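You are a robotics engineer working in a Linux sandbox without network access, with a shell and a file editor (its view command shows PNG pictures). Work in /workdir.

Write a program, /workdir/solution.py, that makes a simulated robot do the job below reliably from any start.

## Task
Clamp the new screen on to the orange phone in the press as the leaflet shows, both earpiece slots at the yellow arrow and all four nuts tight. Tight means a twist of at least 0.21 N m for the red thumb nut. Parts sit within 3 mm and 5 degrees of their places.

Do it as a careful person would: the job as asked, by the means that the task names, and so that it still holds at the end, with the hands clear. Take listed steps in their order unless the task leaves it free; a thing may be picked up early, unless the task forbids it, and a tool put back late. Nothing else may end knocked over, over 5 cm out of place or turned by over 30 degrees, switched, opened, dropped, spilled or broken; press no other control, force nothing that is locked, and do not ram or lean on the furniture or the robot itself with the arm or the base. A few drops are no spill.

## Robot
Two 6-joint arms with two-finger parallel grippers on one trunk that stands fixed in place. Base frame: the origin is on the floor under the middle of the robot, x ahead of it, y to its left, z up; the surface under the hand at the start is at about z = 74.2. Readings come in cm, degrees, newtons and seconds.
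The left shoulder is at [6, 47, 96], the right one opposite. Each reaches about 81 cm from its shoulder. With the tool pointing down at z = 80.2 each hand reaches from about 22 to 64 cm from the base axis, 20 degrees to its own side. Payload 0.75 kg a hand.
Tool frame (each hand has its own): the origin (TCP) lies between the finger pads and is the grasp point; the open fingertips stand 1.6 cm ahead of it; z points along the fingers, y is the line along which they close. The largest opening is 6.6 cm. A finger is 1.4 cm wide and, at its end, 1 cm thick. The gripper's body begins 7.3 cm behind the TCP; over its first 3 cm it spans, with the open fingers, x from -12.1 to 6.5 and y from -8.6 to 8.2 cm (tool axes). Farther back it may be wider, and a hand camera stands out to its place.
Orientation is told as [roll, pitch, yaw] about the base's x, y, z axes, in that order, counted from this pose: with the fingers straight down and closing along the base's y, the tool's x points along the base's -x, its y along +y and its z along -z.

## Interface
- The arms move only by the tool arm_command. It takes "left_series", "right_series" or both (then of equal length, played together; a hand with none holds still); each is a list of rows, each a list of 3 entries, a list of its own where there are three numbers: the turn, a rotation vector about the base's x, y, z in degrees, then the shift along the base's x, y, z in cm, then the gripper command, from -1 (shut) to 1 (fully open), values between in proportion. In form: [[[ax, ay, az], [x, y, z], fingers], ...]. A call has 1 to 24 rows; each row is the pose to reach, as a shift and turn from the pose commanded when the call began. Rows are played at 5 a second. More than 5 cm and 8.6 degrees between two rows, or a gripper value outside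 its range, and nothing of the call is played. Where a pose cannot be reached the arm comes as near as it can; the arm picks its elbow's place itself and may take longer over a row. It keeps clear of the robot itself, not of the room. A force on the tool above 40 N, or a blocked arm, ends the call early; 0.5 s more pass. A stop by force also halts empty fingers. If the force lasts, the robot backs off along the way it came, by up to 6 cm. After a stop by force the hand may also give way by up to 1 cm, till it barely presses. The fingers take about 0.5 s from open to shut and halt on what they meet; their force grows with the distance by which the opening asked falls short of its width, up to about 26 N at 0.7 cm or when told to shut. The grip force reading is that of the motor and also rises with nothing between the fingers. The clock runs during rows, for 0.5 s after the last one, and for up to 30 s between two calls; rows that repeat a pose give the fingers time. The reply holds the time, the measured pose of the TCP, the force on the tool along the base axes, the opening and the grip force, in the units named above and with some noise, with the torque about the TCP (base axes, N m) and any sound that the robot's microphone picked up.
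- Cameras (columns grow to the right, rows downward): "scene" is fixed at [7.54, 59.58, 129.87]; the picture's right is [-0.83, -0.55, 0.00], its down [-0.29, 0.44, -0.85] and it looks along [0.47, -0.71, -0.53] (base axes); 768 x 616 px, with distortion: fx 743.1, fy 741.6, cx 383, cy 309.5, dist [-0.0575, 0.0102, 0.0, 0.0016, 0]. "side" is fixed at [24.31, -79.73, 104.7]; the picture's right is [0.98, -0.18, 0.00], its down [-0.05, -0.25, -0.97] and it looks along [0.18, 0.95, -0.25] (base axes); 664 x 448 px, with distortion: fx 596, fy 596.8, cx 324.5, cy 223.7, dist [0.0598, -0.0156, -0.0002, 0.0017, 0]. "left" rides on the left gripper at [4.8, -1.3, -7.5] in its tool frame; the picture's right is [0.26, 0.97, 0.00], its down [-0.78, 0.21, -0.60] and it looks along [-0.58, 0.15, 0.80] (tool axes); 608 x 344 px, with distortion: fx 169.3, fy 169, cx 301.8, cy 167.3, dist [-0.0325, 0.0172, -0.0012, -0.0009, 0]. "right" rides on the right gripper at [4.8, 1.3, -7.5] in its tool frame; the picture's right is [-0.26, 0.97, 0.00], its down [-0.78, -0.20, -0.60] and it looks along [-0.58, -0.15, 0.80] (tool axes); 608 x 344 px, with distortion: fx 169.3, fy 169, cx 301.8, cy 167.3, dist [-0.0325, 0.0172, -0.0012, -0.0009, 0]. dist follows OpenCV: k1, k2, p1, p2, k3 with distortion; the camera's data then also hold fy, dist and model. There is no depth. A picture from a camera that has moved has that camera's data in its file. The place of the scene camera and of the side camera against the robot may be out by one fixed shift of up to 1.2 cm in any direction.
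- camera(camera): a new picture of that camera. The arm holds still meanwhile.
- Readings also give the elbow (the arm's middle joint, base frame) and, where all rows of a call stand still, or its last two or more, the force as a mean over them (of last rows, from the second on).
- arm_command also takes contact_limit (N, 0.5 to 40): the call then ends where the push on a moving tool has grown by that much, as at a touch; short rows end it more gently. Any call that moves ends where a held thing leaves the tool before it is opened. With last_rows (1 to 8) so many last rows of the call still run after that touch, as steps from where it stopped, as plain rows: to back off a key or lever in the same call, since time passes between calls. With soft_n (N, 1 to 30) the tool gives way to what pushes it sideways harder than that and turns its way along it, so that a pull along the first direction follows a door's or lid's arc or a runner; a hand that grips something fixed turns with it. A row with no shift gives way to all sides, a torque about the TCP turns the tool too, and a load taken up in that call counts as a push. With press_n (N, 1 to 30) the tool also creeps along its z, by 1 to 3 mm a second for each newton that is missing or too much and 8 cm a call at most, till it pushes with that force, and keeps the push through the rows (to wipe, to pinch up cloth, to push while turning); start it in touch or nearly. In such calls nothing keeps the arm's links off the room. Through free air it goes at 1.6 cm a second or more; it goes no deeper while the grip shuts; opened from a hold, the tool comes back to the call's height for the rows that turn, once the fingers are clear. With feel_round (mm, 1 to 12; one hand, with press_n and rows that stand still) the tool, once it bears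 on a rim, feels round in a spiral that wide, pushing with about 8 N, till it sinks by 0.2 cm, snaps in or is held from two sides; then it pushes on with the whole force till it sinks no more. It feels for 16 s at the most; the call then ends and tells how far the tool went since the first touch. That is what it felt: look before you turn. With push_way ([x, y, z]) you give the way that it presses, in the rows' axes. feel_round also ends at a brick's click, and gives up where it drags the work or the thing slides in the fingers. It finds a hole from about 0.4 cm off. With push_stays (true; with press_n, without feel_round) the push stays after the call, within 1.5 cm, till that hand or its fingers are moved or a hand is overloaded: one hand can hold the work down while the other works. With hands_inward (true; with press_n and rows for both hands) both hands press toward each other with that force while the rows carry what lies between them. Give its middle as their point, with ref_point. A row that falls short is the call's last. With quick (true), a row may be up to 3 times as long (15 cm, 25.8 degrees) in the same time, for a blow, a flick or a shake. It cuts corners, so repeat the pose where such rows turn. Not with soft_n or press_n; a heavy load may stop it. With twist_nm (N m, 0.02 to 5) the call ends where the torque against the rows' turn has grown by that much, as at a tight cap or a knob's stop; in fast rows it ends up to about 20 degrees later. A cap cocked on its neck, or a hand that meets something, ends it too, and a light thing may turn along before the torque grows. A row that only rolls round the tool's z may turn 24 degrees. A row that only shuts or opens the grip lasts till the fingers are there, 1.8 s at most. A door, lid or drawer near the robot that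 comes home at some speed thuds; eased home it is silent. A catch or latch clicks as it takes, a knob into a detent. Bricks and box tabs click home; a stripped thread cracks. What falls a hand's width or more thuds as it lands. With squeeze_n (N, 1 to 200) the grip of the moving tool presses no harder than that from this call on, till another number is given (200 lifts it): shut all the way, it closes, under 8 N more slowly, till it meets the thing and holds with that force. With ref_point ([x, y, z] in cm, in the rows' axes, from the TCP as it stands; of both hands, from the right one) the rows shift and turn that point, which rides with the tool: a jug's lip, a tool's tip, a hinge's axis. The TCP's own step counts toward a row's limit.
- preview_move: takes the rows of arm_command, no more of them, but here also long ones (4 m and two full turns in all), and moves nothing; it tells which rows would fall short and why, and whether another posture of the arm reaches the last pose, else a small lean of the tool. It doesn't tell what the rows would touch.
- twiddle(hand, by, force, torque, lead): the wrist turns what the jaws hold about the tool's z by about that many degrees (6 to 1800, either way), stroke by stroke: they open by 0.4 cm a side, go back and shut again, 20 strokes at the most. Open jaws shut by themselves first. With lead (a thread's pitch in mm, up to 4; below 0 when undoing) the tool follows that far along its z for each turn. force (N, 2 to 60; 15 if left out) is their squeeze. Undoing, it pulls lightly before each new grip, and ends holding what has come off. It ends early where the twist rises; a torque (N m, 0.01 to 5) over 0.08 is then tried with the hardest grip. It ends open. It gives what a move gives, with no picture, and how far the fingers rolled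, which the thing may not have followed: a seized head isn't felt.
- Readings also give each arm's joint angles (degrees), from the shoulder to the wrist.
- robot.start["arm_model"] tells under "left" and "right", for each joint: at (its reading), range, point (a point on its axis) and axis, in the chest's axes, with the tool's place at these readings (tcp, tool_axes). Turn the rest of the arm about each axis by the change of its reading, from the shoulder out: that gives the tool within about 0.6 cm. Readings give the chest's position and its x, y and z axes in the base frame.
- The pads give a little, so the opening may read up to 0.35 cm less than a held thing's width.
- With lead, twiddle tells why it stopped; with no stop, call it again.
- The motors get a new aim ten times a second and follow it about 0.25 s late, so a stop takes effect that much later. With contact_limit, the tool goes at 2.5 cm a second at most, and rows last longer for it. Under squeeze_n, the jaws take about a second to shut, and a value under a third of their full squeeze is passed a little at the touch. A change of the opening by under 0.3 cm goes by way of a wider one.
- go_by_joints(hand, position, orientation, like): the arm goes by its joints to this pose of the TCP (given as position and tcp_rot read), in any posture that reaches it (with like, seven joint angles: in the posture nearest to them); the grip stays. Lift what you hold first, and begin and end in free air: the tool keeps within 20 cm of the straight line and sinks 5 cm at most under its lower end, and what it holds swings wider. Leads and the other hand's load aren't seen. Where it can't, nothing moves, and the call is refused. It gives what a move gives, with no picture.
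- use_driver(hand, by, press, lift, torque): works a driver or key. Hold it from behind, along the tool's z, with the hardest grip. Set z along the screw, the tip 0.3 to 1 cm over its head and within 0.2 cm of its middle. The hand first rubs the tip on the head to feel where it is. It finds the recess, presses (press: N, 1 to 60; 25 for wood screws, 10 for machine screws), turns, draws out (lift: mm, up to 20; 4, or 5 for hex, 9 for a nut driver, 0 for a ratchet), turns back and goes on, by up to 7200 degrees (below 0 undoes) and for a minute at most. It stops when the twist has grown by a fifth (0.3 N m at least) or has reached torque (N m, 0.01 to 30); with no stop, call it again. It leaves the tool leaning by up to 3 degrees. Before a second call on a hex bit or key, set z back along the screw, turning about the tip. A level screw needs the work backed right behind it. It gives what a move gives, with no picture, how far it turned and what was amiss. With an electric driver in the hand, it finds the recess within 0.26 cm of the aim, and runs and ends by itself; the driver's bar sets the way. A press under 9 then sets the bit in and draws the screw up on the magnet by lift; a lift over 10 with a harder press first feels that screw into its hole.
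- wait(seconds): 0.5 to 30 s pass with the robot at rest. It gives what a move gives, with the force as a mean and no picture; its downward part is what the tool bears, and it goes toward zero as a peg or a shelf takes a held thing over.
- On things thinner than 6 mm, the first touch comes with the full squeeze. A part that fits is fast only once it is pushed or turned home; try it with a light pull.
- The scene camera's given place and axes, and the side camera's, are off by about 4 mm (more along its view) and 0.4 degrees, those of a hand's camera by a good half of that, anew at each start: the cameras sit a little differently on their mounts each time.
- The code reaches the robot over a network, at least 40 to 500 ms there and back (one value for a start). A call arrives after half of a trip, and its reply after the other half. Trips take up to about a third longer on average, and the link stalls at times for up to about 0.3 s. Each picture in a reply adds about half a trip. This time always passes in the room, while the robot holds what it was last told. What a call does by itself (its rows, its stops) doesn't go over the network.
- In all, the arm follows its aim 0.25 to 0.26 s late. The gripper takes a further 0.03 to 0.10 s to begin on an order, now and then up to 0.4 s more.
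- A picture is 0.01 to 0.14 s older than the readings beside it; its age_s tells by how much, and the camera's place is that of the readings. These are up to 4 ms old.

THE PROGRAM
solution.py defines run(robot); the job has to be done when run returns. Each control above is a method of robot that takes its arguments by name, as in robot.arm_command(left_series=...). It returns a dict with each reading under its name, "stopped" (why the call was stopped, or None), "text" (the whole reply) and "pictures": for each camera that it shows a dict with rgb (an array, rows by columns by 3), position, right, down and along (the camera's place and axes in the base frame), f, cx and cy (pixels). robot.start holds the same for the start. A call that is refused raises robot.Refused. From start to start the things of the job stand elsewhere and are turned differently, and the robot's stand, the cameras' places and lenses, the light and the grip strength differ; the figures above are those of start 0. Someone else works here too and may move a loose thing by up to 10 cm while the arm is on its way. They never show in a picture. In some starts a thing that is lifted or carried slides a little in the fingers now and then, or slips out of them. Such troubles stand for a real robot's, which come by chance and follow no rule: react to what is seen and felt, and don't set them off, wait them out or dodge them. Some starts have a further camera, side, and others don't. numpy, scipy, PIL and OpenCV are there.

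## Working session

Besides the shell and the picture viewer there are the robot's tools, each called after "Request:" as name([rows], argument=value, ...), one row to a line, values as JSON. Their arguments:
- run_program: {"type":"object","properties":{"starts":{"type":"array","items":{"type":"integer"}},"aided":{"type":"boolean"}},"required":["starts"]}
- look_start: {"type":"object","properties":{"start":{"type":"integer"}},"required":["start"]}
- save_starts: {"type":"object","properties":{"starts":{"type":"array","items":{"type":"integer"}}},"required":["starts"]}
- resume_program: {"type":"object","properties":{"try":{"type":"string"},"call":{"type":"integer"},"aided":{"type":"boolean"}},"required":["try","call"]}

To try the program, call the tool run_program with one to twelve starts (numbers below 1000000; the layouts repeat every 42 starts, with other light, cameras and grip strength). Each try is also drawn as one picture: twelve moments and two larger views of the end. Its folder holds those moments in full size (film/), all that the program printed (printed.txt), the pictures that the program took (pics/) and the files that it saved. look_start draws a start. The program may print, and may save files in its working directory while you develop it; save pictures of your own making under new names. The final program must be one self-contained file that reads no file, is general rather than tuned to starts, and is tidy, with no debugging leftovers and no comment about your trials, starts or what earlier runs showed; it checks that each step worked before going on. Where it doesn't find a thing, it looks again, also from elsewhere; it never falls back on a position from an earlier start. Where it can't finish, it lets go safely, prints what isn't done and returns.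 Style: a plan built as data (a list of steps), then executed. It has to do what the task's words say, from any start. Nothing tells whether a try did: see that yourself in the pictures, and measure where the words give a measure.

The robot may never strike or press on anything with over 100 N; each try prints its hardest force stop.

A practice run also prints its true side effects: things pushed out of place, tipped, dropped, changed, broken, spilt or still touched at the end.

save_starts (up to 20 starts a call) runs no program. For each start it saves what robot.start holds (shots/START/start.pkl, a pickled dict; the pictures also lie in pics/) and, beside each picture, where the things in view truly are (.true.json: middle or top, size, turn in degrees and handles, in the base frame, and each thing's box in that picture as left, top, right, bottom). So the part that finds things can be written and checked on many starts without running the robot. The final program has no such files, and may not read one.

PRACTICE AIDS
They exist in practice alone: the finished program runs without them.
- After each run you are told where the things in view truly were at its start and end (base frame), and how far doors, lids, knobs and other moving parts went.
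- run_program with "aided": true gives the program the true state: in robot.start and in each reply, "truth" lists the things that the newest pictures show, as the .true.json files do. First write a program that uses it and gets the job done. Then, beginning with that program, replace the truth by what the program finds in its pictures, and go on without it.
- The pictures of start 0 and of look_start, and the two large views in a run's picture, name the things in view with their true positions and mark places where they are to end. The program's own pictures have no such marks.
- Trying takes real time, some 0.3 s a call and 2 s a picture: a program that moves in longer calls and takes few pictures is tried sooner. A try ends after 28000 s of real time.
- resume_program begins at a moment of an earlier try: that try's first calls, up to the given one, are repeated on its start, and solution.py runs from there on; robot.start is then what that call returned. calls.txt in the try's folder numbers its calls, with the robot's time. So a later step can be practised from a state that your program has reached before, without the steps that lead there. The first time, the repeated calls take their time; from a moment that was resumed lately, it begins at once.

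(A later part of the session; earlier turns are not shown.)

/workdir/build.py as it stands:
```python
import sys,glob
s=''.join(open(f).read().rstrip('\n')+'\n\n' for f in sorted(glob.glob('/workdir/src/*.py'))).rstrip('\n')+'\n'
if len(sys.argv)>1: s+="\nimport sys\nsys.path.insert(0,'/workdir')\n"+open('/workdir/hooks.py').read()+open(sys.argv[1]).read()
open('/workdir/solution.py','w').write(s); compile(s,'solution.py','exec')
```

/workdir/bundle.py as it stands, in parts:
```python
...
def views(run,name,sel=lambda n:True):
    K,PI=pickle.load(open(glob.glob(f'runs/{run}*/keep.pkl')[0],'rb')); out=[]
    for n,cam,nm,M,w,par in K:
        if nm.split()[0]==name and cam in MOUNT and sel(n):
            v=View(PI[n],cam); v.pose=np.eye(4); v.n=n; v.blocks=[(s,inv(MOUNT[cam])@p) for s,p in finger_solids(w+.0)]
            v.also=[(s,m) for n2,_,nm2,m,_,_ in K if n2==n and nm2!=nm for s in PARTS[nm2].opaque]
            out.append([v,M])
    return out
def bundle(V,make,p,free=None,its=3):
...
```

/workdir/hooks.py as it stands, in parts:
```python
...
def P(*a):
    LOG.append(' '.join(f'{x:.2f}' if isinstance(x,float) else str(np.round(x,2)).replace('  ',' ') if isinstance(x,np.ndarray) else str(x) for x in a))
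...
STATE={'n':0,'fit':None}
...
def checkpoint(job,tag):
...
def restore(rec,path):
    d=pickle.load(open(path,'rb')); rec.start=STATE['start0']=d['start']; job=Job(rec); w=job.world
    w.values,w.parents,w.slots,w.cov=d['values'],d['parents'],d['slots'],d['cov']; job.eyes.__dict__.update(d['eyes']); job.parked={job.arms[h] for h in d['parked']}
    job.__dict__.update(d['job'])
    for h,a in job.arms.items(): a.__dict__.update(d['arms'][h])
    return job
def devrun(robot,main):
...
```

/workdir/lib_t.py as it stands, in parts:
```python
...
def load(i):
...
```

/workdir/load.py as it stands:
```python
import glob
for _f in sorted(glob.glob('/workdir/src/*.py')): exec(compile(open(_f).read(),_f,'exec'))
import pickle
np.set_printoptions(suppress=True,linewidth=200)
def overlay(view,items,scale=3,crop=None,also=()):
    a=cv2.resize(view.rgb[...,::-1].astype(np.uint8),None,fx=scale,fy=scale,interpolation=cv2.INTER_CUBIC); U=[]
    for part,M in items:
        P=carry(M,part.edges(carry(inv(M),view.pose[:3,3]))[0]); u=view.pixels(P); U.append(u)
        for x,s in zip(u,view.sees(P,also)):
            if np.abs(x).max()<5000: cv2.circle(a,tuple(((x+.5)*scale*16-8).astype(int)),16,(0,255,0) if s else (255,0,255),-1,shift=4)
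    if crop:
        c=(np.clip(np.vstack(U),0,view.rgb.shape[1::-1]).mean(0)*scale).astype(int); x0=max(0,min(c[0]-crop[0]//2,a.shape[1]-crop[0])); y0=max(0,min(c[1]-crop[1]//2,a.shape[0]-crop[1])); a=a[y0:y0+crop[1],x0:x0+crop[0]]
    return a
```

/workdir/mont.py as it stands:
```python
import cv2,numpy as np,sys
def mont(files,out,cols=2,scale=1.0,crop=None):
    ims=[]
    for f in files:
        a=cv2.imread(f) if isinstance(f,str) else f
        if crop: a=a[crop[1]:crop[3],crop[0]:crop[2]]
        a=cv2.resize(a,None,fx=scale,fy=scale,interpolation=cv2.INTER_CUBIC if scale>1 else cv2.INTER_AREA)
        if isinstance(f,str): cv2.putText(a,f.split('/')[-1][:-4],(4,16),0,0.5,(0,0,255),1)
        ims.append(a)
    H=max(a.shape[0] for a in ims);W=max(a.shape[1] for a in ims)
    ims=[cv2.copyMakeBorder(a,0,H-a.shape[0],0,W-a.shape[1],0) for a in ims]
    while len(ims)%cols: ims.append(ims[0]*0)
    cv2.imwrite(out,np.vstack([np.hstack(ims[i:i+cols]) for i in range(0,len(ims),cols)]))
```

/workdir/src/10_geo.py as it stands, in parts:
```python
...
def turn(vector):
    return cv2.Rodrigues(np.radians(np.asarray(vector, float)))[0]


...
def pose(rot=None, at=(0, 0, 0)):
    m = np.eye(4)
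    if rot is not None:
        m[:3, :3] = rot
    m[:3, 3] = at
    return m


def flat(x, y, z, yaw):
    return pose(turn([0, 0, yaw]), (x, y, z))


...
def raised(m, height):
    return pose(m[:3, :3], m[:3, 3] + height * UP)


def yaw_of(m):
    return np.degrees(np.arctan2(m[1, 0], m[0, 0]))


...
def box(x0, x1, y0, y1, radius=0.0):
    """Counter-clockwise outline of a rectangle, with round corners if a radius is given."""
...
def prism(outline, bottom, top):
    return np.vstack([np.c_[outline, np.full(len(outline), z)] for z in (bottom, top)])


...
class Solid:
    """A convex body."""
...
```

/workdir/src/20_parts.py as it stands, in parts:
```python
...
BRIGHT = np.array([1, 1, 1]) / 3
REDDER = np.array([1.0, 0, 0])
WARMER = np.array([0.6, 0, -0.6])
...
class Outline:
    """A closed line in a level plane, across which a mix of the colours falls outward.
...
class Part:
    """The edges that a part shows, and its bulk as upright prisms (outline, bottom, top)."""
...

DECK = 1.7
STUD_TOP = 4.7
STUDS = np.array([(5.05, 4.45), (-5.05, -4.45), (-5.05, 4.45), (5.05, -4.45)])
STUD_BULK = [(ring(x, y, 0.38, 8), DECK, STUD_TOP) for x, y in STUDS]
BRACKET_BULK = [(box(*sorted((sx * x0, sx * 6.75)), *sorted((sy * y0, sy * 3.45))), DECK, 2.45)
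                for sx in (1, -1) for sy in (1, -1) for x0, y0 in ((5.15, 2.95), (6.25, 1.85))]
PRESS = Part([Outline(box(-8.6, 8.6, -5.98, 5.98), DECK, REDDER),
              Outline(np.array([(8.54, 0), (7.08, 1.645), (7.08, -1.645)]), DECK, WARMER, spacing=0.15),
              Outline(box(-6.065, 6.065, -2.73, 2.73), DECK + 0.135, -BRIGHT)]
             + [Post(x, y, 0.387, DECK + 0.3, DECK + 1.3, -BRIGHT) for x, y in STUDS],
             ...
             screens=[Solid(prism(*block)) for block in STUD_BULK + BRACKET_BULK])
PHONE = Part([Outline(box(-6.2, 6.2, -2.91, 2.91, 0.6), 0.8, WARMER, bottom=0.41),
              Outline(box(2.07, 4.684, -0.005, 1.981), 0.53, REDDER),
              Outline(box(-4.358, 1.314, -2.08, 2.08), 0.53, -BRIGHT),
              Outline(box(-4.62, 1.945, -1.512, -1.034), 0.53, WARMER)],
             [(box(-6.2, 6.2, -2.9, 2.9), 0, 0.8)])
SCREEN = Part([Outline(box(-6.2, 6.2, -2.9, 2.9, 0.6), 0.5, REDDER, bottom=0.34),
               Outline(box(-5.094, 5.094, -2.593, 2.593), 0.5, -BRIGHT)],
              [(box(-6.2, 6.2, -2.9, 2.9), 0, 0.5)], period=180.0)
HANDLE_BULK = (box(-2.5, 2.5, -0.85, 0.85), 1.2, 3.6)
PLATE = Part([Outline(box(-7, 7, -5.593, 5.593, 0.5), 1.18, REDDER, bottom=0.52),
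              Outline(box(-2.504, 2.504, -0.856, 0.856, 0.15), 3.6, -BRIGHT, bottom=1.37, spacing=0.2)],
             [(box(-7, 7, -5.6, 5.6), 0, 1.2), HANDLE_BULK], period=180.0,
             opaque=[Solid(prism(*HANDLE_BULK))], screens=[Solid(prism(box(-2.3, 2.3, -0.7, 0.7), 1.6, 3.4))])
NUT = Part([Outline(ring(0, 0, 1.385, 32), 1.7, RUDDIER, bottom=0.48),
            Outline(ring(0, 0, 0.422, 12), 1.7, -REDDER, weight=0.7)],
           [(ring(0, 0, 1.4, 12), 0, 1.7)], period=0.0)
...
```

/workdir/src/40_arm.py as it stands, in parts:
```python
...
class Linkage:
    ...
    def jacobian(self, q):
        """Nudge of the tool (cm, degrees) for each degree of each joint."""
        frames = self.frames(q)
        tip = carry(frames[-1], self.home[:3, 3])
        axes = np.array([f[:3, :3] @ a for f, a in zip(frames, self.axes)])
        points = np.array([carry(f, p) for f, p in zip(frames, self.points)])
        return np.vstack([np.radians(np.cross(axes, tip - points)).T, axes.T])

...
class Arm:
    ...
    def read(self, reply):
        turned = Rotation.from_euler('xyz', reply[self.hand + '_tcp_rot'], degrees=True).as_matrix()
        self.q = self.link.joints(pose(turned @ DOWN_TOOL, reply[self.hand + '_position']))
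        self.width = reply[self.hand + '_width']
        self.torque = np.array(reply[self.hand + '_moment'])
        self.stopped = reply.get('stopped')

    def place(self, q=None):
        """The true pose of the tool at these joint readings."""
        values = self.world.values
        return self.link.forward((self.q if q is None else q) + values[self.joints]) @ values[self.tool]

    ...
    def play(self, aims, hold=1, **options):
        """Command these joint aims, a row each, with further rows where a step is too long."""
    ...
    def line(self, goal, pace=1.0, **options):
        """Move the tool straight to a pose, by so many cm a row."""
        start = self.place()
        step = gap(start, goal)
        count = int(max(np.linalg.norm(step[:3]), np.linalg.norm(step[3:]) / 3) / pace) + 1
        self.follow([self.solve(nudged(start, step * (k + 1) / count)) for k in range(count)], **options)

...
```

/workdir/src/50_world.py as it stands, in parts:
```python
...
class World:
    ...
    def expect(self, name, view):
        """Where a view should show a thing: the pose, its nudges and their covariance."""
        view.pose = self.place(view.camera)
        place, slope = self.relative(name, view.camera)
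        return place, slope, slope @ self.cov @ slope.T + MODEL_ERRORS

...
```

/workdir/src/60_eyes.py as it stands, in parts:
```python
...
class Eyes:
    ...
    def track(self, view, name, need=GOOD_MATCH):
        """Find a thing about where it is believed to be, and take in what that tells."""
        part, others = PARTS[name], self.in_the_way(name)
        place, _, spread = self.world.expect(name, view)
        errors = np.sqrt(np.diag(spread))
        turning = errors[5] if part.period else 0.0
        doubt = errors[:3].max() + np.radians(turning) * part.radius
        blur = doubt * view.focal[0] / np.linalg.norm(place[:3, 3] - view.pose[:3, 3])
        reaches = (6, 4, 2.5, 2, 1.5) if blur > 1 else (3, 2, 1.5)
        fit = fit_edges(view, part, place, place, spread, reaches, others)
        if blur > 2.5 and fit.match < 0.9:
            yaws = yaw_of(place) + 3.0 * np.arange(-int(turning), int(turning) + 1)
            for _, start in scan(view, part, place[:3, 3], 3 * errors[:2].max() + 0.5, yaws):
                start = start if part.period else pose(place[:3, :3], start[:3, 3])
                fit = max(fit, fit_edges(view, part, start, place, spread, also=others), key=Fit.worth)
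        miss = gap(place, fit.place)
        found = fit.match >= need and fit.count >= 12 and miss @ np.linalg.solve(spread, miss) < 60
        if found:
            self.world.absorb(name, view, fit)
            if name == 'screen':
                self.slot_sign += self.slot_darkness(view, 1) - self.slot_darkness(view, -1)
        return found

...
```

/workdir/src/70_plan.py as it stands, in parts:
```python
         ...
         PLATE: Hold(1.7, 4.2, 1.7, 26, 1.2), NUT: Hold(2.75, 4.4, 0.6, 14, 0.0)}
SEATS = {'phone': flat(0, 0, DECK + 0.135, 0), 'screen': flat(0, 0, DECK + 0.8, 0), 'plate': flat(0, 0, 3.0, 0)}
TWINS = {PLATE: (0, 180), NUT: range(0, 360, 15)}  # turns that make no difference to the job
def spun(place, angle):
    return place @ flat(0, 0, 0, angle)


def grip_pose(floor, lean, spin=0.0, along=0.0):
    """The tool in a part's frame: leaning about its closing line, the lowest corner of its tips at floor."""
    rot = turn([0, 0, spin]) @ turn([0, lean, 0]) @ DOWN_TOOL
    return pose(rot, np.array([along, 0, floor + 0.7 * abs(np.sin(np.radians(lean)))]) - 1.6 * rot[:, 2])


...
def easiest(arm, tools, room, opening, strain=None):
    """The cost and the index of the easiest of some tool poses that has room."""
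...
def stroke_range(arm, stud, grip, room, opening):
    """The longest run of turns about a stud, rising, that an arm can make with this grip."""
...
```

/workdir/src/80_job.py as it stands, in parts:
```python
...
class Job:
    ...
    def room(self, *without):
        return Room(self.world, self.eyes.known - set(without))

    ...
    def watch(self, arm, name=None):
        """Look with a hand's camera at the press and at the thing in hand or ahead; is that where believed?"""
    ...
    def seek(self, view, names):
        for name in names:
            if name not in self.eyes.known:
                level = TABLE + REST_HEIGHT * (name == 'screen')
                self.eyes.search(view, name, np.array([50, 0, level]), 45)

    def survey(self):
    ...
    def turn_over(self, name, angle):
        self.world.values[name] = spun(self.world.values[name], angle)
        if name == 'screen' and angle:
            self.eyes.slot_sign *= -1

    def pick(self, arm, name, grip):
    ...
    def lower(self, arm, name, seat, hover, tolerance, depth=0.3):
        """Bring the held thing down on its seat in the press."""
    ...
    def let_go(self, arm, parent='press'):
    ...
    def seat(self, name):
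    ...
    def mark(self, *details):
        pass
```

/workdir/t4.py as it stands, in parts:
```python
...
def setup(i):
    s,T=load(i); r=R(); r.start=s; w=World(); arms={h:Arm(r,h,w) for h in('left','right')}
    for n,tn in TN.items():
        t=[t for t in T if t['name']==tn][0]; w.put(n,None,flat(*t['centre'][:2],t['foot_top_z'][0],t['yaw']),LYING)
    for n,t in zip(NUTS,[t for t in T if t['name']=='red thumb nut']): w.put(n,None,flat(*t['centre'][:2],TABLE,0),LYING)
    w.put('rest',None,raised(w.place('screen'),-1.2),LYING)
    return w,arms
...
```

View /workdir/v/a.png

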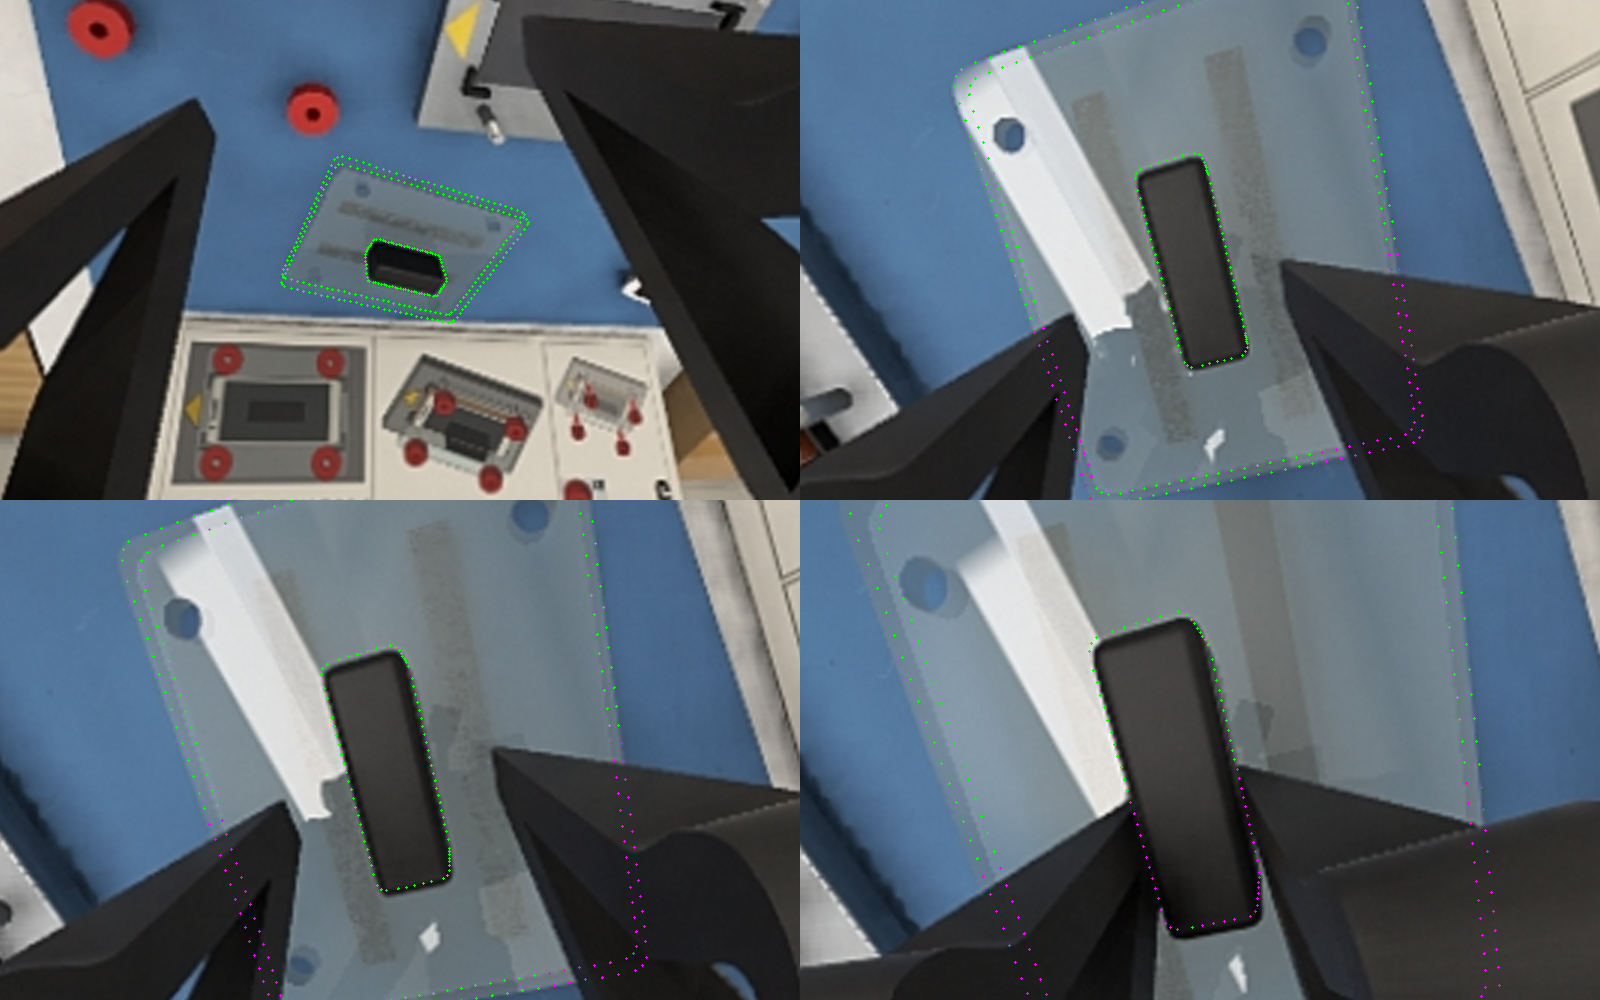

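```bash
cd /workdir; cat > t1.py <<'E'
from bundle import *
V=views('012','plate',lambda n:n<36)
def mk(p): return Part([Outline(box(-7,7,-5.6,5.6,.5),1.2,REDDER,spacing=.45),Outline(box(-7,7,-5.6,5.6,.5),p[0],REDDER,spacing=.45),Outline(box(-p[1],p[1],-p[2],p[2],p[5]),p[3],-BRIGHT,bottom=p[4],spacing=.2)],screens=PLATE.screens)
bundle(V,mk,[.4,2.55,.87,3.6,1.37,.25],its=4)
V=views('012','phone',lambda n:n<17)
def mk(p): return Part([Outline(box(-6.2,6.2,-p[0],p[0],p[1]),.8,WARMER,bottom=p[2]),Outline(box(*p[3:7]),p[7],REDDER),Outline(box(p[8],p[9],-p[10],p[10]),p[11],-BRIGHT),Outline(box(*p[12:16]),p[16],WARMER)])
bundle(V,mk,[2.91,.6,.41,2.07,4.684,-.005,1.981,.53,-4.358,1.314,2.08,.53,-4.62,1.945,-1.512,-1.034,.53],its=2)
V=views('012','screen',lambda n:n<30)
def mk(p): return Part([Outline(box(-6.2,6.2,-p[0],p[0],p[1]),.5,REDDER,bottom=p[2]),Outline(box(-p[3],p[3],-p[4],p[4]),p[5],-BRIGHT)])
bundle(V,mk,[2.9,.6,.34,5.094,2.593,.5],its=2)
E
python t1.py
```

```text
[0.405 2.563 0.871 3.614 1.41  0.267] match 0.914 rms 0.179
[0.405 2.563 0.871 3.619 1.424 0.269] match 0.913 rms 0.172
[0.405 2.562 0.871 3.62  1.427 0.27 ] match 0.910 rms 0.171
[0.405 2.562 0.871 3.62  1.428 0.27 ] match 0.910 rms 0.171
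sd [0.004 0.004 0.002 0.012 0.011 0.008]
[ 2.907  0.598  0.48   2.073  4.677 -0.     1.976  0.58  -4.355  1.313  2.079  0.555 -4.636  1.949 -1.518 -1.036  0.523] match 0.982 rms 0.130
[ 2.906  0.598  0.521  2.076  4.676  0.002  1.974  0.599 -4.352  1.315  2.078  0.56  -4.633  1.951 -1.517 -1.035  0.529] match 0.982 rms 0.118
sd [0.002 0.007 0.025 0.005 0.003 0.003 0.003 0.02  0.007 0.004 0.002 0.008 0.011 0.005 0.003 0.003 0.01 ]
[2.897 0.582 0.318 5.096 2.597 0.507] match 0.981 rms 0.172
[2.897 0.579 0.311 5.097 2.598 0.507] match 0.982 rms 0.163
sd [0.001 0.005 0.011 0.001 0.001 0.003]
```

```bash
cd /workdir; python - <<'E'
s=open('src/20_parts.py').read()
s=s.replace("DECK = 1.7","DECK = 1.5").replace("DECK, 2.45)","DECK, 2.25)").replace("[(8.54, 0), (7.08, 1.645), (7.08, -1.645)]","[(8.535, 0), (7.09, 1.66), (7.09, -1.66)]").replace("box(-6.065, 6.065, -2.73, 2.73), DECK + 0.135","box(-6.07, 6.07, -2.735, 2.735), DECK + 0.14")
s=s.replace("0.8, WARMER, bottom=0.41)","0.8, WARMER, bottom=0.5)").replace("box(2.07, 4.684, -0.005, 1.981), 0.53","box(2.075, 4.677, 0.0, 1.975), 0.59").replace("box(-4.358, 1.314, -2.08, 2.08), 0.53","box(-4.353, 1.315, -2.08, 2.08), 0.56").replace("box(-4.62, 1.945, -1.512, -1.034)","box(-4.63, 1.95, -1.517, -1.035)")
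s=s.replace("0.5, REDDER, bottom=0.34)","0.5, REDDER, bottom=0.31)").replace("box(-5.094, 5.094, -2.593, 2.593)","box(-5.097, 5.097, -2.597, 2.597)")
a=s.index("HANDLE_BULK ="); b=s.index("NUT = Part")
s=s[:a]+'''HANDLE_BULK = (box(-2.5, 2.5, -0.85, 0.85), 1.2, 3.6)
HANDLE_EDGE = Outline(box(-2.56, 2.56, -0.871, 0.871, 0.27), 3.6, -BRIGHT, bottom=1.42, spacing=0.2)
HANDLE = Part([HANDLE_EDGE], [HANDLE_BULK], period=180.0)  # all of the clear plate that shows well over the press
PLATE = Part([Outline(box(-7, 7, -5.6, 5.6, 0.5), z, REDDER, spacing=0.45) for z in (0.4, 1.2)] + [HANDLE_EDGE],
             [(box(-7, 7, -5.6, 5.6), 0, 1.2), HANDLE_BULK], period=180.0,
             opaque=HANDLE.solids, screens=[Solid(prism(box(-2.3, 2.3, -0.7, 0.7), 1.6, 3.4))])
'''+s[b:]
open('src/20_parts.py','w').write(s)
s=open('src/60_eyes.py').read()
s=s.replace("        place, _, spread = self.world.expect(name, view)\n        errors","        place, _, spread = self.world.expect(name, view)\n        if part is PLATE and np.linalg.norm(self.world.place(name, 'press')[:2, 3]) < 9:\n            part = HANDLE\n        errors")
open('src/60_eyes.py','w').write(s)
s=open('src/70_plan.py').read()
s=s.replace("flat(0, 0, DECK + 0.135, 0), 'screen': flat(0, 0, DECK + 0.8, 0), 'plate': flat(0, 0, 3.0, 0)","flat(0, 0, 1.85, 0), 'screen': flat(0, 0, 2.4, 0), 'plate': flat(0, 0, 2.92, 0)")
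open('src/70_plan.py','w').write(s)
E
cat > x2.py <<'E'
def main(r):
    STATE['keep']=1
    job=Job(r); job.survey()
    for n in('phone','screen','plate'):
        job.seat(n)
    checkpoint(job,'nuts')
    w=job.world; arm=job.arms['right']; name='nut 3'; grip=grip_pose(.6,0)
    stud=min((flat(*xy,4.7,0) for xy in STUDS),key=lambda s:np.linalg.norm((w.place('press')@s)[:3,3]-arm.link.shoulder))
    rng=stroke_range(arm,w.place('press')@stud,grip,job.room(name),3.6); P('range',rng[0],rng[-1])
    tools=np.array([spun(w.place(name),a)@grip for a in TWINS[NUT]]); k=easiest(arm,tools,job.room(name),4.4)[1]; job.turn_over(name,TWINS[NUT][k])
    job.pick(arm,name,grip)
    job.lower(arm,name,spun(stud,rng[-1]),.35,.05,depth=.4)
    checkpoint(job,'on')
    for i in range(8):
        arm.line(pose(turn([0,0,-40])@arm.place()[:3,:3],arm.place()[:3,3]),pace=3,free=False) if 0 else arm.play([arm.aim+[0,0,0,0,0,SG*10*(j+1)] for j in range(4)])
        job.watch(arm,name); job.mark('turn',arm,name,arm.place()); P('      torque',arm.torque,STATE['rec'].last['text'].split('\n')[-1][:100],yaw_of(arm.place()))
    checkpoint(job,'turned')
    job.let_go(arm)
SG=1
def run(robot): devrun(robot,main)
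E
python -c "
from t4 import *
w,a=setup(2); a=a['right']; print(a.link.jacobian(a.q)[:,5].round(2))"; python build.py x2.py
```

```text
[-0.   -0.    0.   -0.01 -0.01 -1.  ]
```

Request:
run_program(starts=[2])

```text
start 2: the program ran to its end; ended at 204 s after 111 calls; force stops 0; side effects: none; picture: runs/013_start2/film.png
truly, at the start (base frame, cm): screen press middle [38.7, -0.6, 76.5], turned -90.0 degrees; orange phone middle [39.9, 15.2, 74.6], turned 175.0 degrees; new phone screen middle [57.5, 17.3, 75.6], turned 67.0 degrees; clear press plate middle [55.5, -7.5, 76.0], turned -104.0 degrees; red thumb nut middle [34.5, -13.2, 75.0], turned -44.0 degrees; red thumb nut middle [41.0, -25.7, 75.0], turned 171.0 degrees; red thumb nut middle [44.5, -15.0, 75.0], turned 139.0 degrees; red thumb nut middle [50.6, -24.3, 75.0], turned 116.0 degrees; screen rest middle [57.5, 17.3, 74.8], turned -113.0 degrees; new port board middle [39.0, 42.0, 75.6], turned 0.0 degrees; board rest middle [39.0, 42.0, 74.8], turned -90.0 degrees
truly, at the end (base frame, cm): screen press middle [38.7, -0.6, 76.5], turned -90.0 degrees; orange phone middle [38.7, -0.6, 76.4], turned -90.0 degrees; new phone screen middle [38.7, -0.5, 76.8], turned -90.0 degrees; clear press plate middle [38.7, -0.5, 78.9], turned -90.0 degrees; red thumb nut middle [34.5, -13.2, 75.0], turned -44.0 degrees; red thumb nut middle [41.0, -25.7, 75.0], turned 171.0 degrees; red thumb nut middle [38.8, -16.5, 75.0], turned 144.0 degrees; red thumb nut middle [50.6, -24.3, 75.0], turned 116.0 degrees; press leaflet middle [74.7, -2.9, 87.3], turned -91.0 degrees; yellow scrap tray middle [55.5, 42.0, 75.1], turned -90.0 degrees; screen rest middle [57.5, 17.3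, 74.8], turned -113.0 degrees; burnt port board middle [58.0, 55.0, 74.4], turned -10.0 degrees; yellow cloth middle [33.2, -54.7, 75.8]; blue tray middle [55.5, -55.5, 75.5], turned -90.0 degrees
n.py", line 1199, in align
    n=STATE['n']; m=_align(s,*a,**k); P('  align',float(m),'looks',STATE['n']-n); return m
                    ~~~~~~^^^^^^^^^^
  File "solution.py", line 1035, in align
    raise Trouble(f'the {name} is not where it was')
<run_path>.Trouble: the nut 3 is not where it was
```

```bash
cd /workdir; ./lg 013 | grep -A1 'seated\|left [a-z]* [a-z]* miss' | head -18;  ./lg 013 xxx | sed -n '/CHECKPOINT nuts/,$p'
```

```text
#37 t=89 seated phone left miss [ 0.03 -0.02 0.01 0.  0.02 0.08] w 5.75 F [ 4. -5. 10.]
      in press [ 0.02 0.03 1.86 -0.02 0.  0.08] in tool [-0.16 0.03 2.26] z 1.87
#40 t=93 left phone left miss [0. 0. 0. 0. 0. 0.] w 6.62 F [ 3. -4. -8.]
      in press [ 0.02 0.04 1.9 -0.01 -0.02 0.03] in tool [-0.13 0.12 5.94] z 1.90
--
#70 t=138 seated screen left miss [ 0.13 -0.07 0.69 -0.19 -0.39 -0.61] w 5.74 F [ 5. -3. 22.]
      in press [ 0.08 0.13 3.09 0.39 -0.19 -0.61] in tool [-0.25 0.02 1.17] z 3.09
#73 t=142 left screen left miss [0. 0. 0. 0. 0. 0.] w 6.59 F [ 8. -11. -4.]
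      in press [ 0.02 -0.07 2.44 -0.3 -0.07 -0.36] in tool [-0.31 0.2  5.22] z 2.44
--
#102 t=188 seated plate right miss [-0.  0.03 -0.04 0.37 0.06 -0.25] w 1.75 F [0. 1. 7.]
      in press [-0.05 -0.  2.89 -0.06 0.37 -0.25] in tool [-0.05 -0.01 3.59] z 2.89
#105 t=192 left plate right miss [0. 0. 0. 0. 0. 0.] w 2.78 F [ 0. -1. -8.]
      in press [-0.08 -0.01 2.84 -0.58 0.46 -0.22] in tool [-1.31 0.04 7.27] z 2.84
CHECKPOINT nuts call 105
range -20.00 315.00
   v44 right press ok 0.67 48/381 0.21
   v44 right nut 3 ok 0.96 48/50 0.07
   v45 right press ok 0.60 47/375 0.07
   v45 right nut 3 ok 0.98 49/50 0.03
   v46 right press ok 0.61 47/373 0.02
   v46 right nut 3 FAIL 0.00 0/50 0.00
Traceback (most recent call last):
<run_path>.Trouble: the nut 3 is not where it was
```

```bash
cd /workdir; ./lg 013 | grep -A1 'down\|align' | grep -v '^--' | head -30; cat > calls.py <<'E'
import pickle,sys,glob,numpy as np
np.set_printoptions(suppress=True,linewidth=220,precision=2)
L=pickle.load(open(glob.glob(f'/workdir/runs/{sys.argv[1]}*/log.pkl')[0],'rb'))
for i in range(int(sys.argv[2]),min(len(L),int(sys.argv[3]))):
    n,k,o=L[i]
    if n=='camera': continue
    h='left' if 'left_series' in k or k.get('hand')=='left' else 'right'
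    rows=k.get(h+'_series',[[0,0,0]])
    print(i,h[0],len(rows),np.array(rows[-1][1]),np.array(rows[-1][0]),'->',o[h+'_position'],np.delete(o[h+'_joint angles'],2),np.round(o[h+'_contact_force']),o[h+'_moment'][2],o[h+'_width'],o.get('stopped') or '')
E
python calls.py 013 18 28; python calls.py 013 42 58;  python calls.py 013 105 112; python -c "
from mont import mont
import glob
f=sorted(glob.glob('runs/013_start2/pics/*right.png'))
mont(f[-3:],'v/a.png',3,.9)"
```

```text
  align 0.12 looks 1
#25 t=70 down phone left miss [-0.06 0.05 0.13 0.09 -0.11 0.16] w 6.57 F [ 2. -1. 4.]
      in press [-15.88  1.08  0.05 -0.01 -0.02 -94.94] in tool [-0.08 -0.05 1.89] z 0.03
  align 0.05 looks 1
#35 t=86 hover phone left miss [ 0.02 -0.04 1.06 0.19 0.18 -0.15] w 5.75 F [ 2. -3. 4.]
  align 0.13 looks 3
#51 t=107 down screen left miss [-0.06 -0.19 -0.1 -0.4 -0.08 -0.19] w 6.62 F [-4. 2. 3.]
      in press [-18.04 18.63  1.19 -0.   0.21 157.15] in tool [-0.21 0.02 1.55] z 1.21
  align 0.11 looks 5
#68 t=136 hover screen left miss [ 0.11 0.05 0.67 -0.11 0.15 0.01] w 5.73 F [-1. 5. 11.]
  align 0.06 looks 4
#88 t=168 down plate right miss [ 0.09 -0.03 0.15 0.18 -0.32 0.09] w 4.20 F [-7. -4. 4.]
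      in press [ 7.04 17.01 -0.07  0.06  0.09 -13.93] in tool [-0.16 -0.11 3.77] z -0.02
  align 0.03 looks 3
#100 t=186 hover plate right miss [ 0.02 -0.01 1.66 0.1 -0.08 0.01] w 1.75 F [2. 2. 3.]
18 r 14 [ -8.66 -36.36   8.49] [ 0.04  4.28 45.59] -> [29.61, -41.08, 97.58] [ 16.9 -18.1 125.3  -3.6  74.8 -17.7] [8. 4. 3.] -0.02 6.62 
19 l 13 [ 10.71 -24.45 -17.73] [ 2.81 10.64 31.  ] -> [39.92, 15.23, 79.55] [39.9 38.1 85.6  8.6 61.7 34.1] [-8.  8.  3.] -0.1 6.57 
21 l 4 [-0.14  0.56 -2.43] [ 1.37 -1.62 -0.44] -> [40.14, 15.38, 77.46] [40.4 39.9 86.8  6.8 57.6 34.7] [ 4. -2.  4.] 0.02 6.57 
23 l 4 [-0.02  0.24 -1.07] [-0.3   0.55  1.  ] -> [39.94, 15.49, 76.25] [40.3 41.1 87.3  7.4 56.1 35. ] [ 2. -1.  4.] -0.1 6.57 
24 l 2 [ 0.09  0.08 -0.18] [ 0.16 -0.38 -0.92] -> [40.05, 15.55, 76.23] [40.3 41.1 87.3  6.9 55.9 34.9] [ 2. -1.  4.] 0.03 6.57 
26 l 5 [0. 0. 0.] [0. 0. 0.] -> [40.04, 15.57, 76.13] [40.3 41.2 87.3  7.  55.8 34.3] [-3.  2.  5.] -0.02 5.77 
27 l 5 [ 0.49 -0.4   4.24] [-1.08 -1.33 -0.07] -> [40.03, 15.79, 78.71] [40.  38.3 87.   6.8 59.6 34.5] [-1.  0. -9.] 0.06 5.77 
43 l 4 [-0.69 -0.83 -2.92] [-0.71  0.16 -0.71] -> [57.41, 17.12, 78.31] [28.8 65.4 33.8  4.1 80.7 96.9] [-3.  2.  3.] -0.04 6.62 
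45 l 8 [-0.24  0.14 -0.13] [0.16 0.36 0.65] -> [56.87, 17.4, 77.78] [28.9 64.3 37.1  4.  79.1 96.9] [ 9. -5.  2.] -0.09 6.62 
47 l 8 [0.52 0.21 0.39] [ 0.02 -0.46  0.38] -> [57.51, 17.56, 78.62] [28.6 64.6 34.8  3.6 80.3 97.4] [-3.  1.  3.] -0.11 6.62 
49 l 4 [ 0.14 -0.03 -0.92] [-0.24 -0.16 -0.67] -> [57.55, 17.48, 77.65] [28.6 65.8 34.3  3.7 79.7 97. ] [-5.  4.  4.] -0.04 6.62 
50 l 3 [-0.15  0.12 -0.54] [0.13 0.33 0.09] -> [57.45, 17.44, 77.05] [28.6 66.2 34.8  4.  79.  96.9] [-4.  2.  3.] 0.04 6.62 
52 l 5 [0. 0. 0.] [0. 0. 0.] -> [57.3, 17.52, 76.76] [28.6 66.4 34.9  4.  79.2 96.9] [-21.  12.   2.] 0.06 5.73 
53 l 5 [ 0.38 -0.22  4.27] [-0.77 -1.35 -0.2 ] -> [57.34, 17.42, 79.22] [28.6 64.6 33.7  4.2 82.1 96.9] [15. -8. -6.] 0.02 5.73 
55 l 17 [ -9.49 -10.72   2.65] [ -0.04  -5.44 -84.84] -> [48.08, 6.71, 82.18] [42.5 59.3 38.6  3.6 83.  26. ] [ 22. -21.  -3.] 0.0 5.73 
56 l 16 [-9.57 -6.92 -0.01] [ -0.76  -3.83 -71.9 ] -> [38.86, -0.14, 82.35] [ 54.1  56.6  43.4   3.1  81.2 -34.4] [ 11. -14.  -4.] 0.0 5.73 
57 l 3 [-0.28 -0.03 -1.52] [-0.62  0.26  0.31] -> [38.57, 0.04, 80.78] [ 54.2  56.4  47.    3.3  77.7 -34.4] [ 17. -23.  -4.] -0.03 5.73 
106 r 23 [  5.96 -14.14  -4.67] [-14.47 -12.77 115.11] -> [45.09, -15.81, 80.69] [39.8 42.2 74.8 -3.4 66.9 13.8] [1. 2. 1.] 0.01 4.38 
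108 r 4 [-0.12  0.39 -2.83] [ 1.34 -0.31 -0.1 ] -> [45.14, -15.56, 78.16] [39.8 44.6 75.7 -2.9 62.8 13.8] [3. 2. 4.] -0.05 4.38 
110 r 8 [-0.35  0.08 -0.27] [-0.16  0.27 -0.22] -> [44.79, -15.57, 77.87] [40.  44.6 76.3 -2.6 62.4 13.7] [2. 1. 3.] 0.07 4.38 
```

View /workdir/v/a.png

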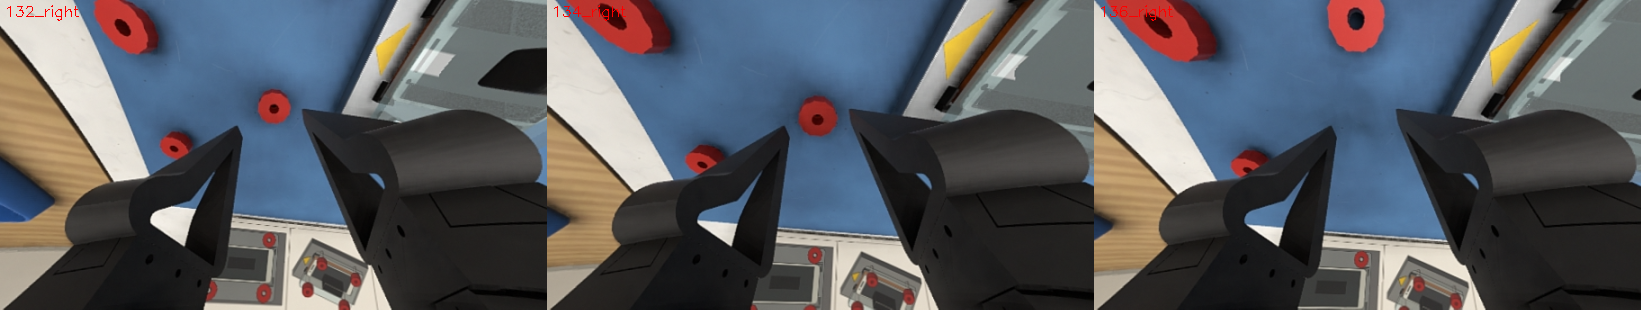

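```bash
cd /workdir; ./lg 013 xxx | grep -v 'press ok' | sed -n '/down phone/,/seated phone/p' | cut -c1-150;  ./lg 013 xxx | grep -v 'press ok' | sed -n '/down screen/,/seated screen/p' | cut -c1-150; python calls.py 013 28 38; python calls.py 013 58 71
```

```text
#25 t=70 down phone left miss [-0.06 0.05 0.13 0.09 -0.11 0.16] w 6.57 F [ 2. -1. 4.]
      in press [-15.88  1.08  0.05 -0.01 -0.02 -94.94] in tool [-0.08 -0.05 1.89] z 0.03
   v12 left phone ok 0.99 225/252 0.18
#28 t=74 lifted phone left miss [-0.09 -0.02 0.06 0.14 -0.01 -0.21] w 5.77 F [-1. 0. -9.]
      in press [-16.25  1.11  2.64 -0.52 -0.06 -94.95] in tool [-0.11 0.02 1.82] z 2.62
   v13 left phone ok 0.97 224/252 0.44
   v14 left phone ok 0.99 228/252 0.01
  align 0.05 looks 1
#35 t=86 hover phone left miss [ 0.02 -0.04 1.06 0.19 0.18 -0.15] w 5.75 F [ 2. -3. 4.]
      in press [ 0.03 0.02 2.91 -0.18 0.19 -0.15] in tool [-0.15 0.02 2.26] z 2.91
   v15 left phone ok 0.99 229/252 0.01
#37 t=89 seated phone left miss [ 0.03 -0.02 0.01 0.  0.02 0.08] w 5.75 F [ 4. -5. 10.]
#51 t=107 down screen left miss [-0.06 -0.19 -0.1 -0.4 -0.08 -0.19] w 6.62 F [-4. 2. 3.]
      in press [-18.04 18.63  1.19 -0.   0.21 157.15] in tool [-0.21 0.02 1.55] z 1.21
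   v22 left screen ok 0.92 176/216 0.19 slot 0.66 0.00
#54 t=112 lifted screen left miss [-0.08 -0.23 -0.47 -0.39 0.16 0.04] w 5.73 F [15. -8. -6.]
      in press [-18.09 18.54  3.75 -0.03  0.47 156.93] in tool [-0.25 0.02 1.18] z 3.77
   v23 left screen ok 0.98 189/216 0.00 slot 0.74 0.00
   v24 left screen ok 0.98 188/216 0.00 slot 0.72 0.00
   v25 left screen ok 0.99 190/216 0.00 slot 0.73 0.00
   v26 left screen ok 0.99 190/216 0.00 slot 0.73 0.00
   v27 left screen ok 0.99 190/216 0.00 slot 0.75 0.00
   v28 left screen ok 0.99 190/216 0.00 slot 0.73 0.00
  align 0.11 looks 5
#68 t=136 hover screen left miss [ 0.11 0.05 0.67 -0.11 0.15 0.01] w 5.73 F [-1. 5. 11.]
      in press [-0.04 0.11 3.07 -0.15 -0.11 0.01] in tool [-0.25 0.02 1.17] z 3.07
   v29 left screen ok 0.99 191/216 0.00 slot 0.73 0.00
#70 t=138 seated screen left miss [ 0.13 -0.07 0.69 -0.19 -0.39 -0.61] w 5.74 F [ 5. -3. 22.]
29 l 1 [-0.05  0.04  0.48] [-0.09 -0.09 -0.01] -> [40.03, 15.8, 79.16] [40.  37.8 86.9  6.7 60.2 34.5] [-0.  0. -8.] 0.08 5.77 
30 l 14 [-0.1  -8.47  2.49] [ 2.68  1.73 49.02] -> [40.46, 7.2, 82.83] [47.1 43.3 68.2  5.7 69.1 92.5] [-11.  12.  -1.] -0.02 5.77 
31 l 14 [-1.73 -7.4   0.06] [-0.19  2.67 44.8 ] -> [38.74, -0.21, 82.74] [ 53.5  52.   51.9   5.4  73.3 144.5] [-13.  18.   0.] 0.02 5.77 
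32 l 3 [ 0.14  0.35 -1.59] [-0.81  0.51 -0.29] -> [38.81, -0.17, 81.31] [ 53.   52.5  53.8   6.5  70.4 143.2] [ 5. -6.  1.] -0.03 5.75 
34 l 4 [ 0.09  0.2  -2.26] [-0.08 -0.04  0.77] -> [38.91, -0.13, 79.42] [ 52.9  53.9  54.7   6.6  67.8 143.1] [ 2. -3.  4.] -0.08 5.75 
36 l 5 [-0.04  0.1  -1.42] [-0.14 -0.21  0.31] -> [38.94, -0.08, 78.31] [ 52.9  54.4  56.1   6.5  65.5 143.3] [ 4. -5. 10.] -0.16 5.75 
59 l 4 [ 0.12  0.4  -4.1 ] [1.4  0.07 0.16] -> [38.68, 0.02, 78.59] [ 54.1  57.4  49.3   3.1  73.3 -34.4] [ 2. -4.  4.] 0.06 5.73 
61 l 8 [-0.12 -0.13 -0.34] [0.29 0.48 0.58] -> [38.73, 0.12, 78.43] [ 54.1  58.   48.3   2.9  74.2 -34.1] [-2.  4.  6.] -0.02 5.74 
63 l 8 [ 0.03 -0.08 -0.19] [-0.01 -0.2  -0.14] -> [38.94, 0.02, 78.42] [ 54.   58.2  48.1   2.8  73.9 -34.2] [-11.  17.  10.] -0.07 5.73 
65 l 8 [-0.16  0.02 -0.19] [ 0.3   0.08 -0.04] -> [39.03, 0.01, 78.43] [ 54.   58.3  47.8   2.6  74.  -33.9] [ 1.  2. 10.] -0.12 5.73 
67 l 8 [-0.26  0.03 -0.2 ] [ 0.19  0.36 -0.25] -> [38.94, 0.08, 78.41] [ 53.9  58.3  47.9   2.9  74.3 -34.3] [-1.  5. 11.] -0.12 5.73 
69 l 4 [-0.04  0.07 -1.  ] [ 0.4  -0.55 -0.11] -> [38.98, -0.03, 78.39] [ 54.1  58.2  48.1   2.5  73.7 -34.7] [ 5. -3. 22.] -0.19 5.74 
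```

```bash
cd /workdir; cat > x2.py <<'E'
def main(r):
    STATE['keep']=1
    job=restore(r,'/workdir/runs/013_start2/ck_nuts.pkl')
    w=job.world; arm=job.arms['right']; name='nut 3'; grip=grip_pose(.5,0)
    stud=min((flat(*xy,4.7,0) for xy in STUDS),key=lambda s:np.linalg.norm((w.place('press')@s)[:3,3]-arm.link.shoulder))
    rng=stroke_range(arm,w.place('press')@stud,grip,job.room(name),3.6); P('range',rng[0],rng[-1])
    for attempt in range(3):
        tools=np.array([spun(w.place(name),a)@grip for a in TWINS[NUT]]); k=easiest(arm,tools,job.room(name),4.4)[1]; job.turn_over(name,TWINS[NUT][k])
        try: job.pick(arm,name,grip); break
        except Trouble as e:
            P(e); arm.line(raised(arm.place(),6)); job.watch(arm); job.eyes.known.discard(name); job.seek(job.view,[name])
    job.lower(arm,name,spun(stud,rng[-1]),.35,.05,depth=.4)
    checkpoint(job,'on')
    for i in range(8):
        arm.play([arm.aim+[0,0,0,0,0,10*(j+1)] for j in range(4)])
        job.watch(arm,name); job.mark('turn',arm,name,arm.place()); P('      torque',arm.torque,STATE['rec'].last['text'].split('\n')[-1][:100],yaw_of(arm.place()))
    checkpoint(job,'turned')
    job.let_go(arm)
def run(robot): devrun(robot,main)
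E
python build.py x2.py
```

```text
(no output)
```

Request:
resume_program(try="013_start2", call=105)

```text
start 2: the program ran to its end; ended at 276 s after 56 calls; force stops 0; side effects: none; picture: runs/014_start2/film.png
truly, at the start (base frame, cm): screen press middle [38.7, -0.6, 76.5], turned -90.0 degrees; orange phone middle [39.9, 15.2, 74.6], turned 175.0 degrees; new phone screen middle [57.5, 17.3, 75.6], turned 67.0 degrees; clear press plate middle [55.5, -7.5, 76.0], turned -104.0 degrees; red thumb nut middle [34.5, -13.2, 75.0], turned -44.0 degrees; red thumb nut middle [41.0, -25.7, 75.0], turned 171.0 degrees; red thumb nut middle [44.5, -15.0, 75.0], turned 139.0 degrees; red thumb nut middle [50.6, -24.3, 75.0], turned 116.0 degrees; screen rest middle [57.5, 17.3, 74.8], turned -113.0 degrees; new port board middle [39.0, 42.0, 75.6], turned 0.0 degrees; board rest middle [39.0, 42.0, 74.8], turned -90.0 degrees
truly, at the end (base frame, cm): screen press middle [38.7, -0.6, 76.5], turned -90.0 degrees; orange phone middle [38.7, -0.6, 76.4], turned -90.0 degrees; new phone screen middle [38.7, -0.6, 76.8], turned -90.0 degrees; clear press plate middle [38.8, -0.6, 78.9], turned -90.0 degrees; red thumb nut middle [34.5, -13.2, 75.0], turned -44.0 degrees; red thumb nut middle [41.0, -25.7, 75.0], turned 171.0 degrees; red thumb nut middle [34.3, -5.6, 79.5], turned 21.0 degrees; red thumb nut middle [50.6, -24.3, 75.0], turned 116.0 degrees; new port board middle [39.0, 42.0, 75.6], turned 0.0 degrees; board rest middle [39.0, 42.0, 74.8], turned -90.0 degrees; screen rest middle [57.5, 17.3, 74.8], turned -113.0 degrees; yellow scrap tray middle [55.5, 42.0, 75.1], turned -90.0 degrees; press leaflet middle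 [74.7, -2.9, 87.3], turned -91.0 degrees; burnt port board middle [58.0, 55.0, 74.4], turned -10.0 degrees
```

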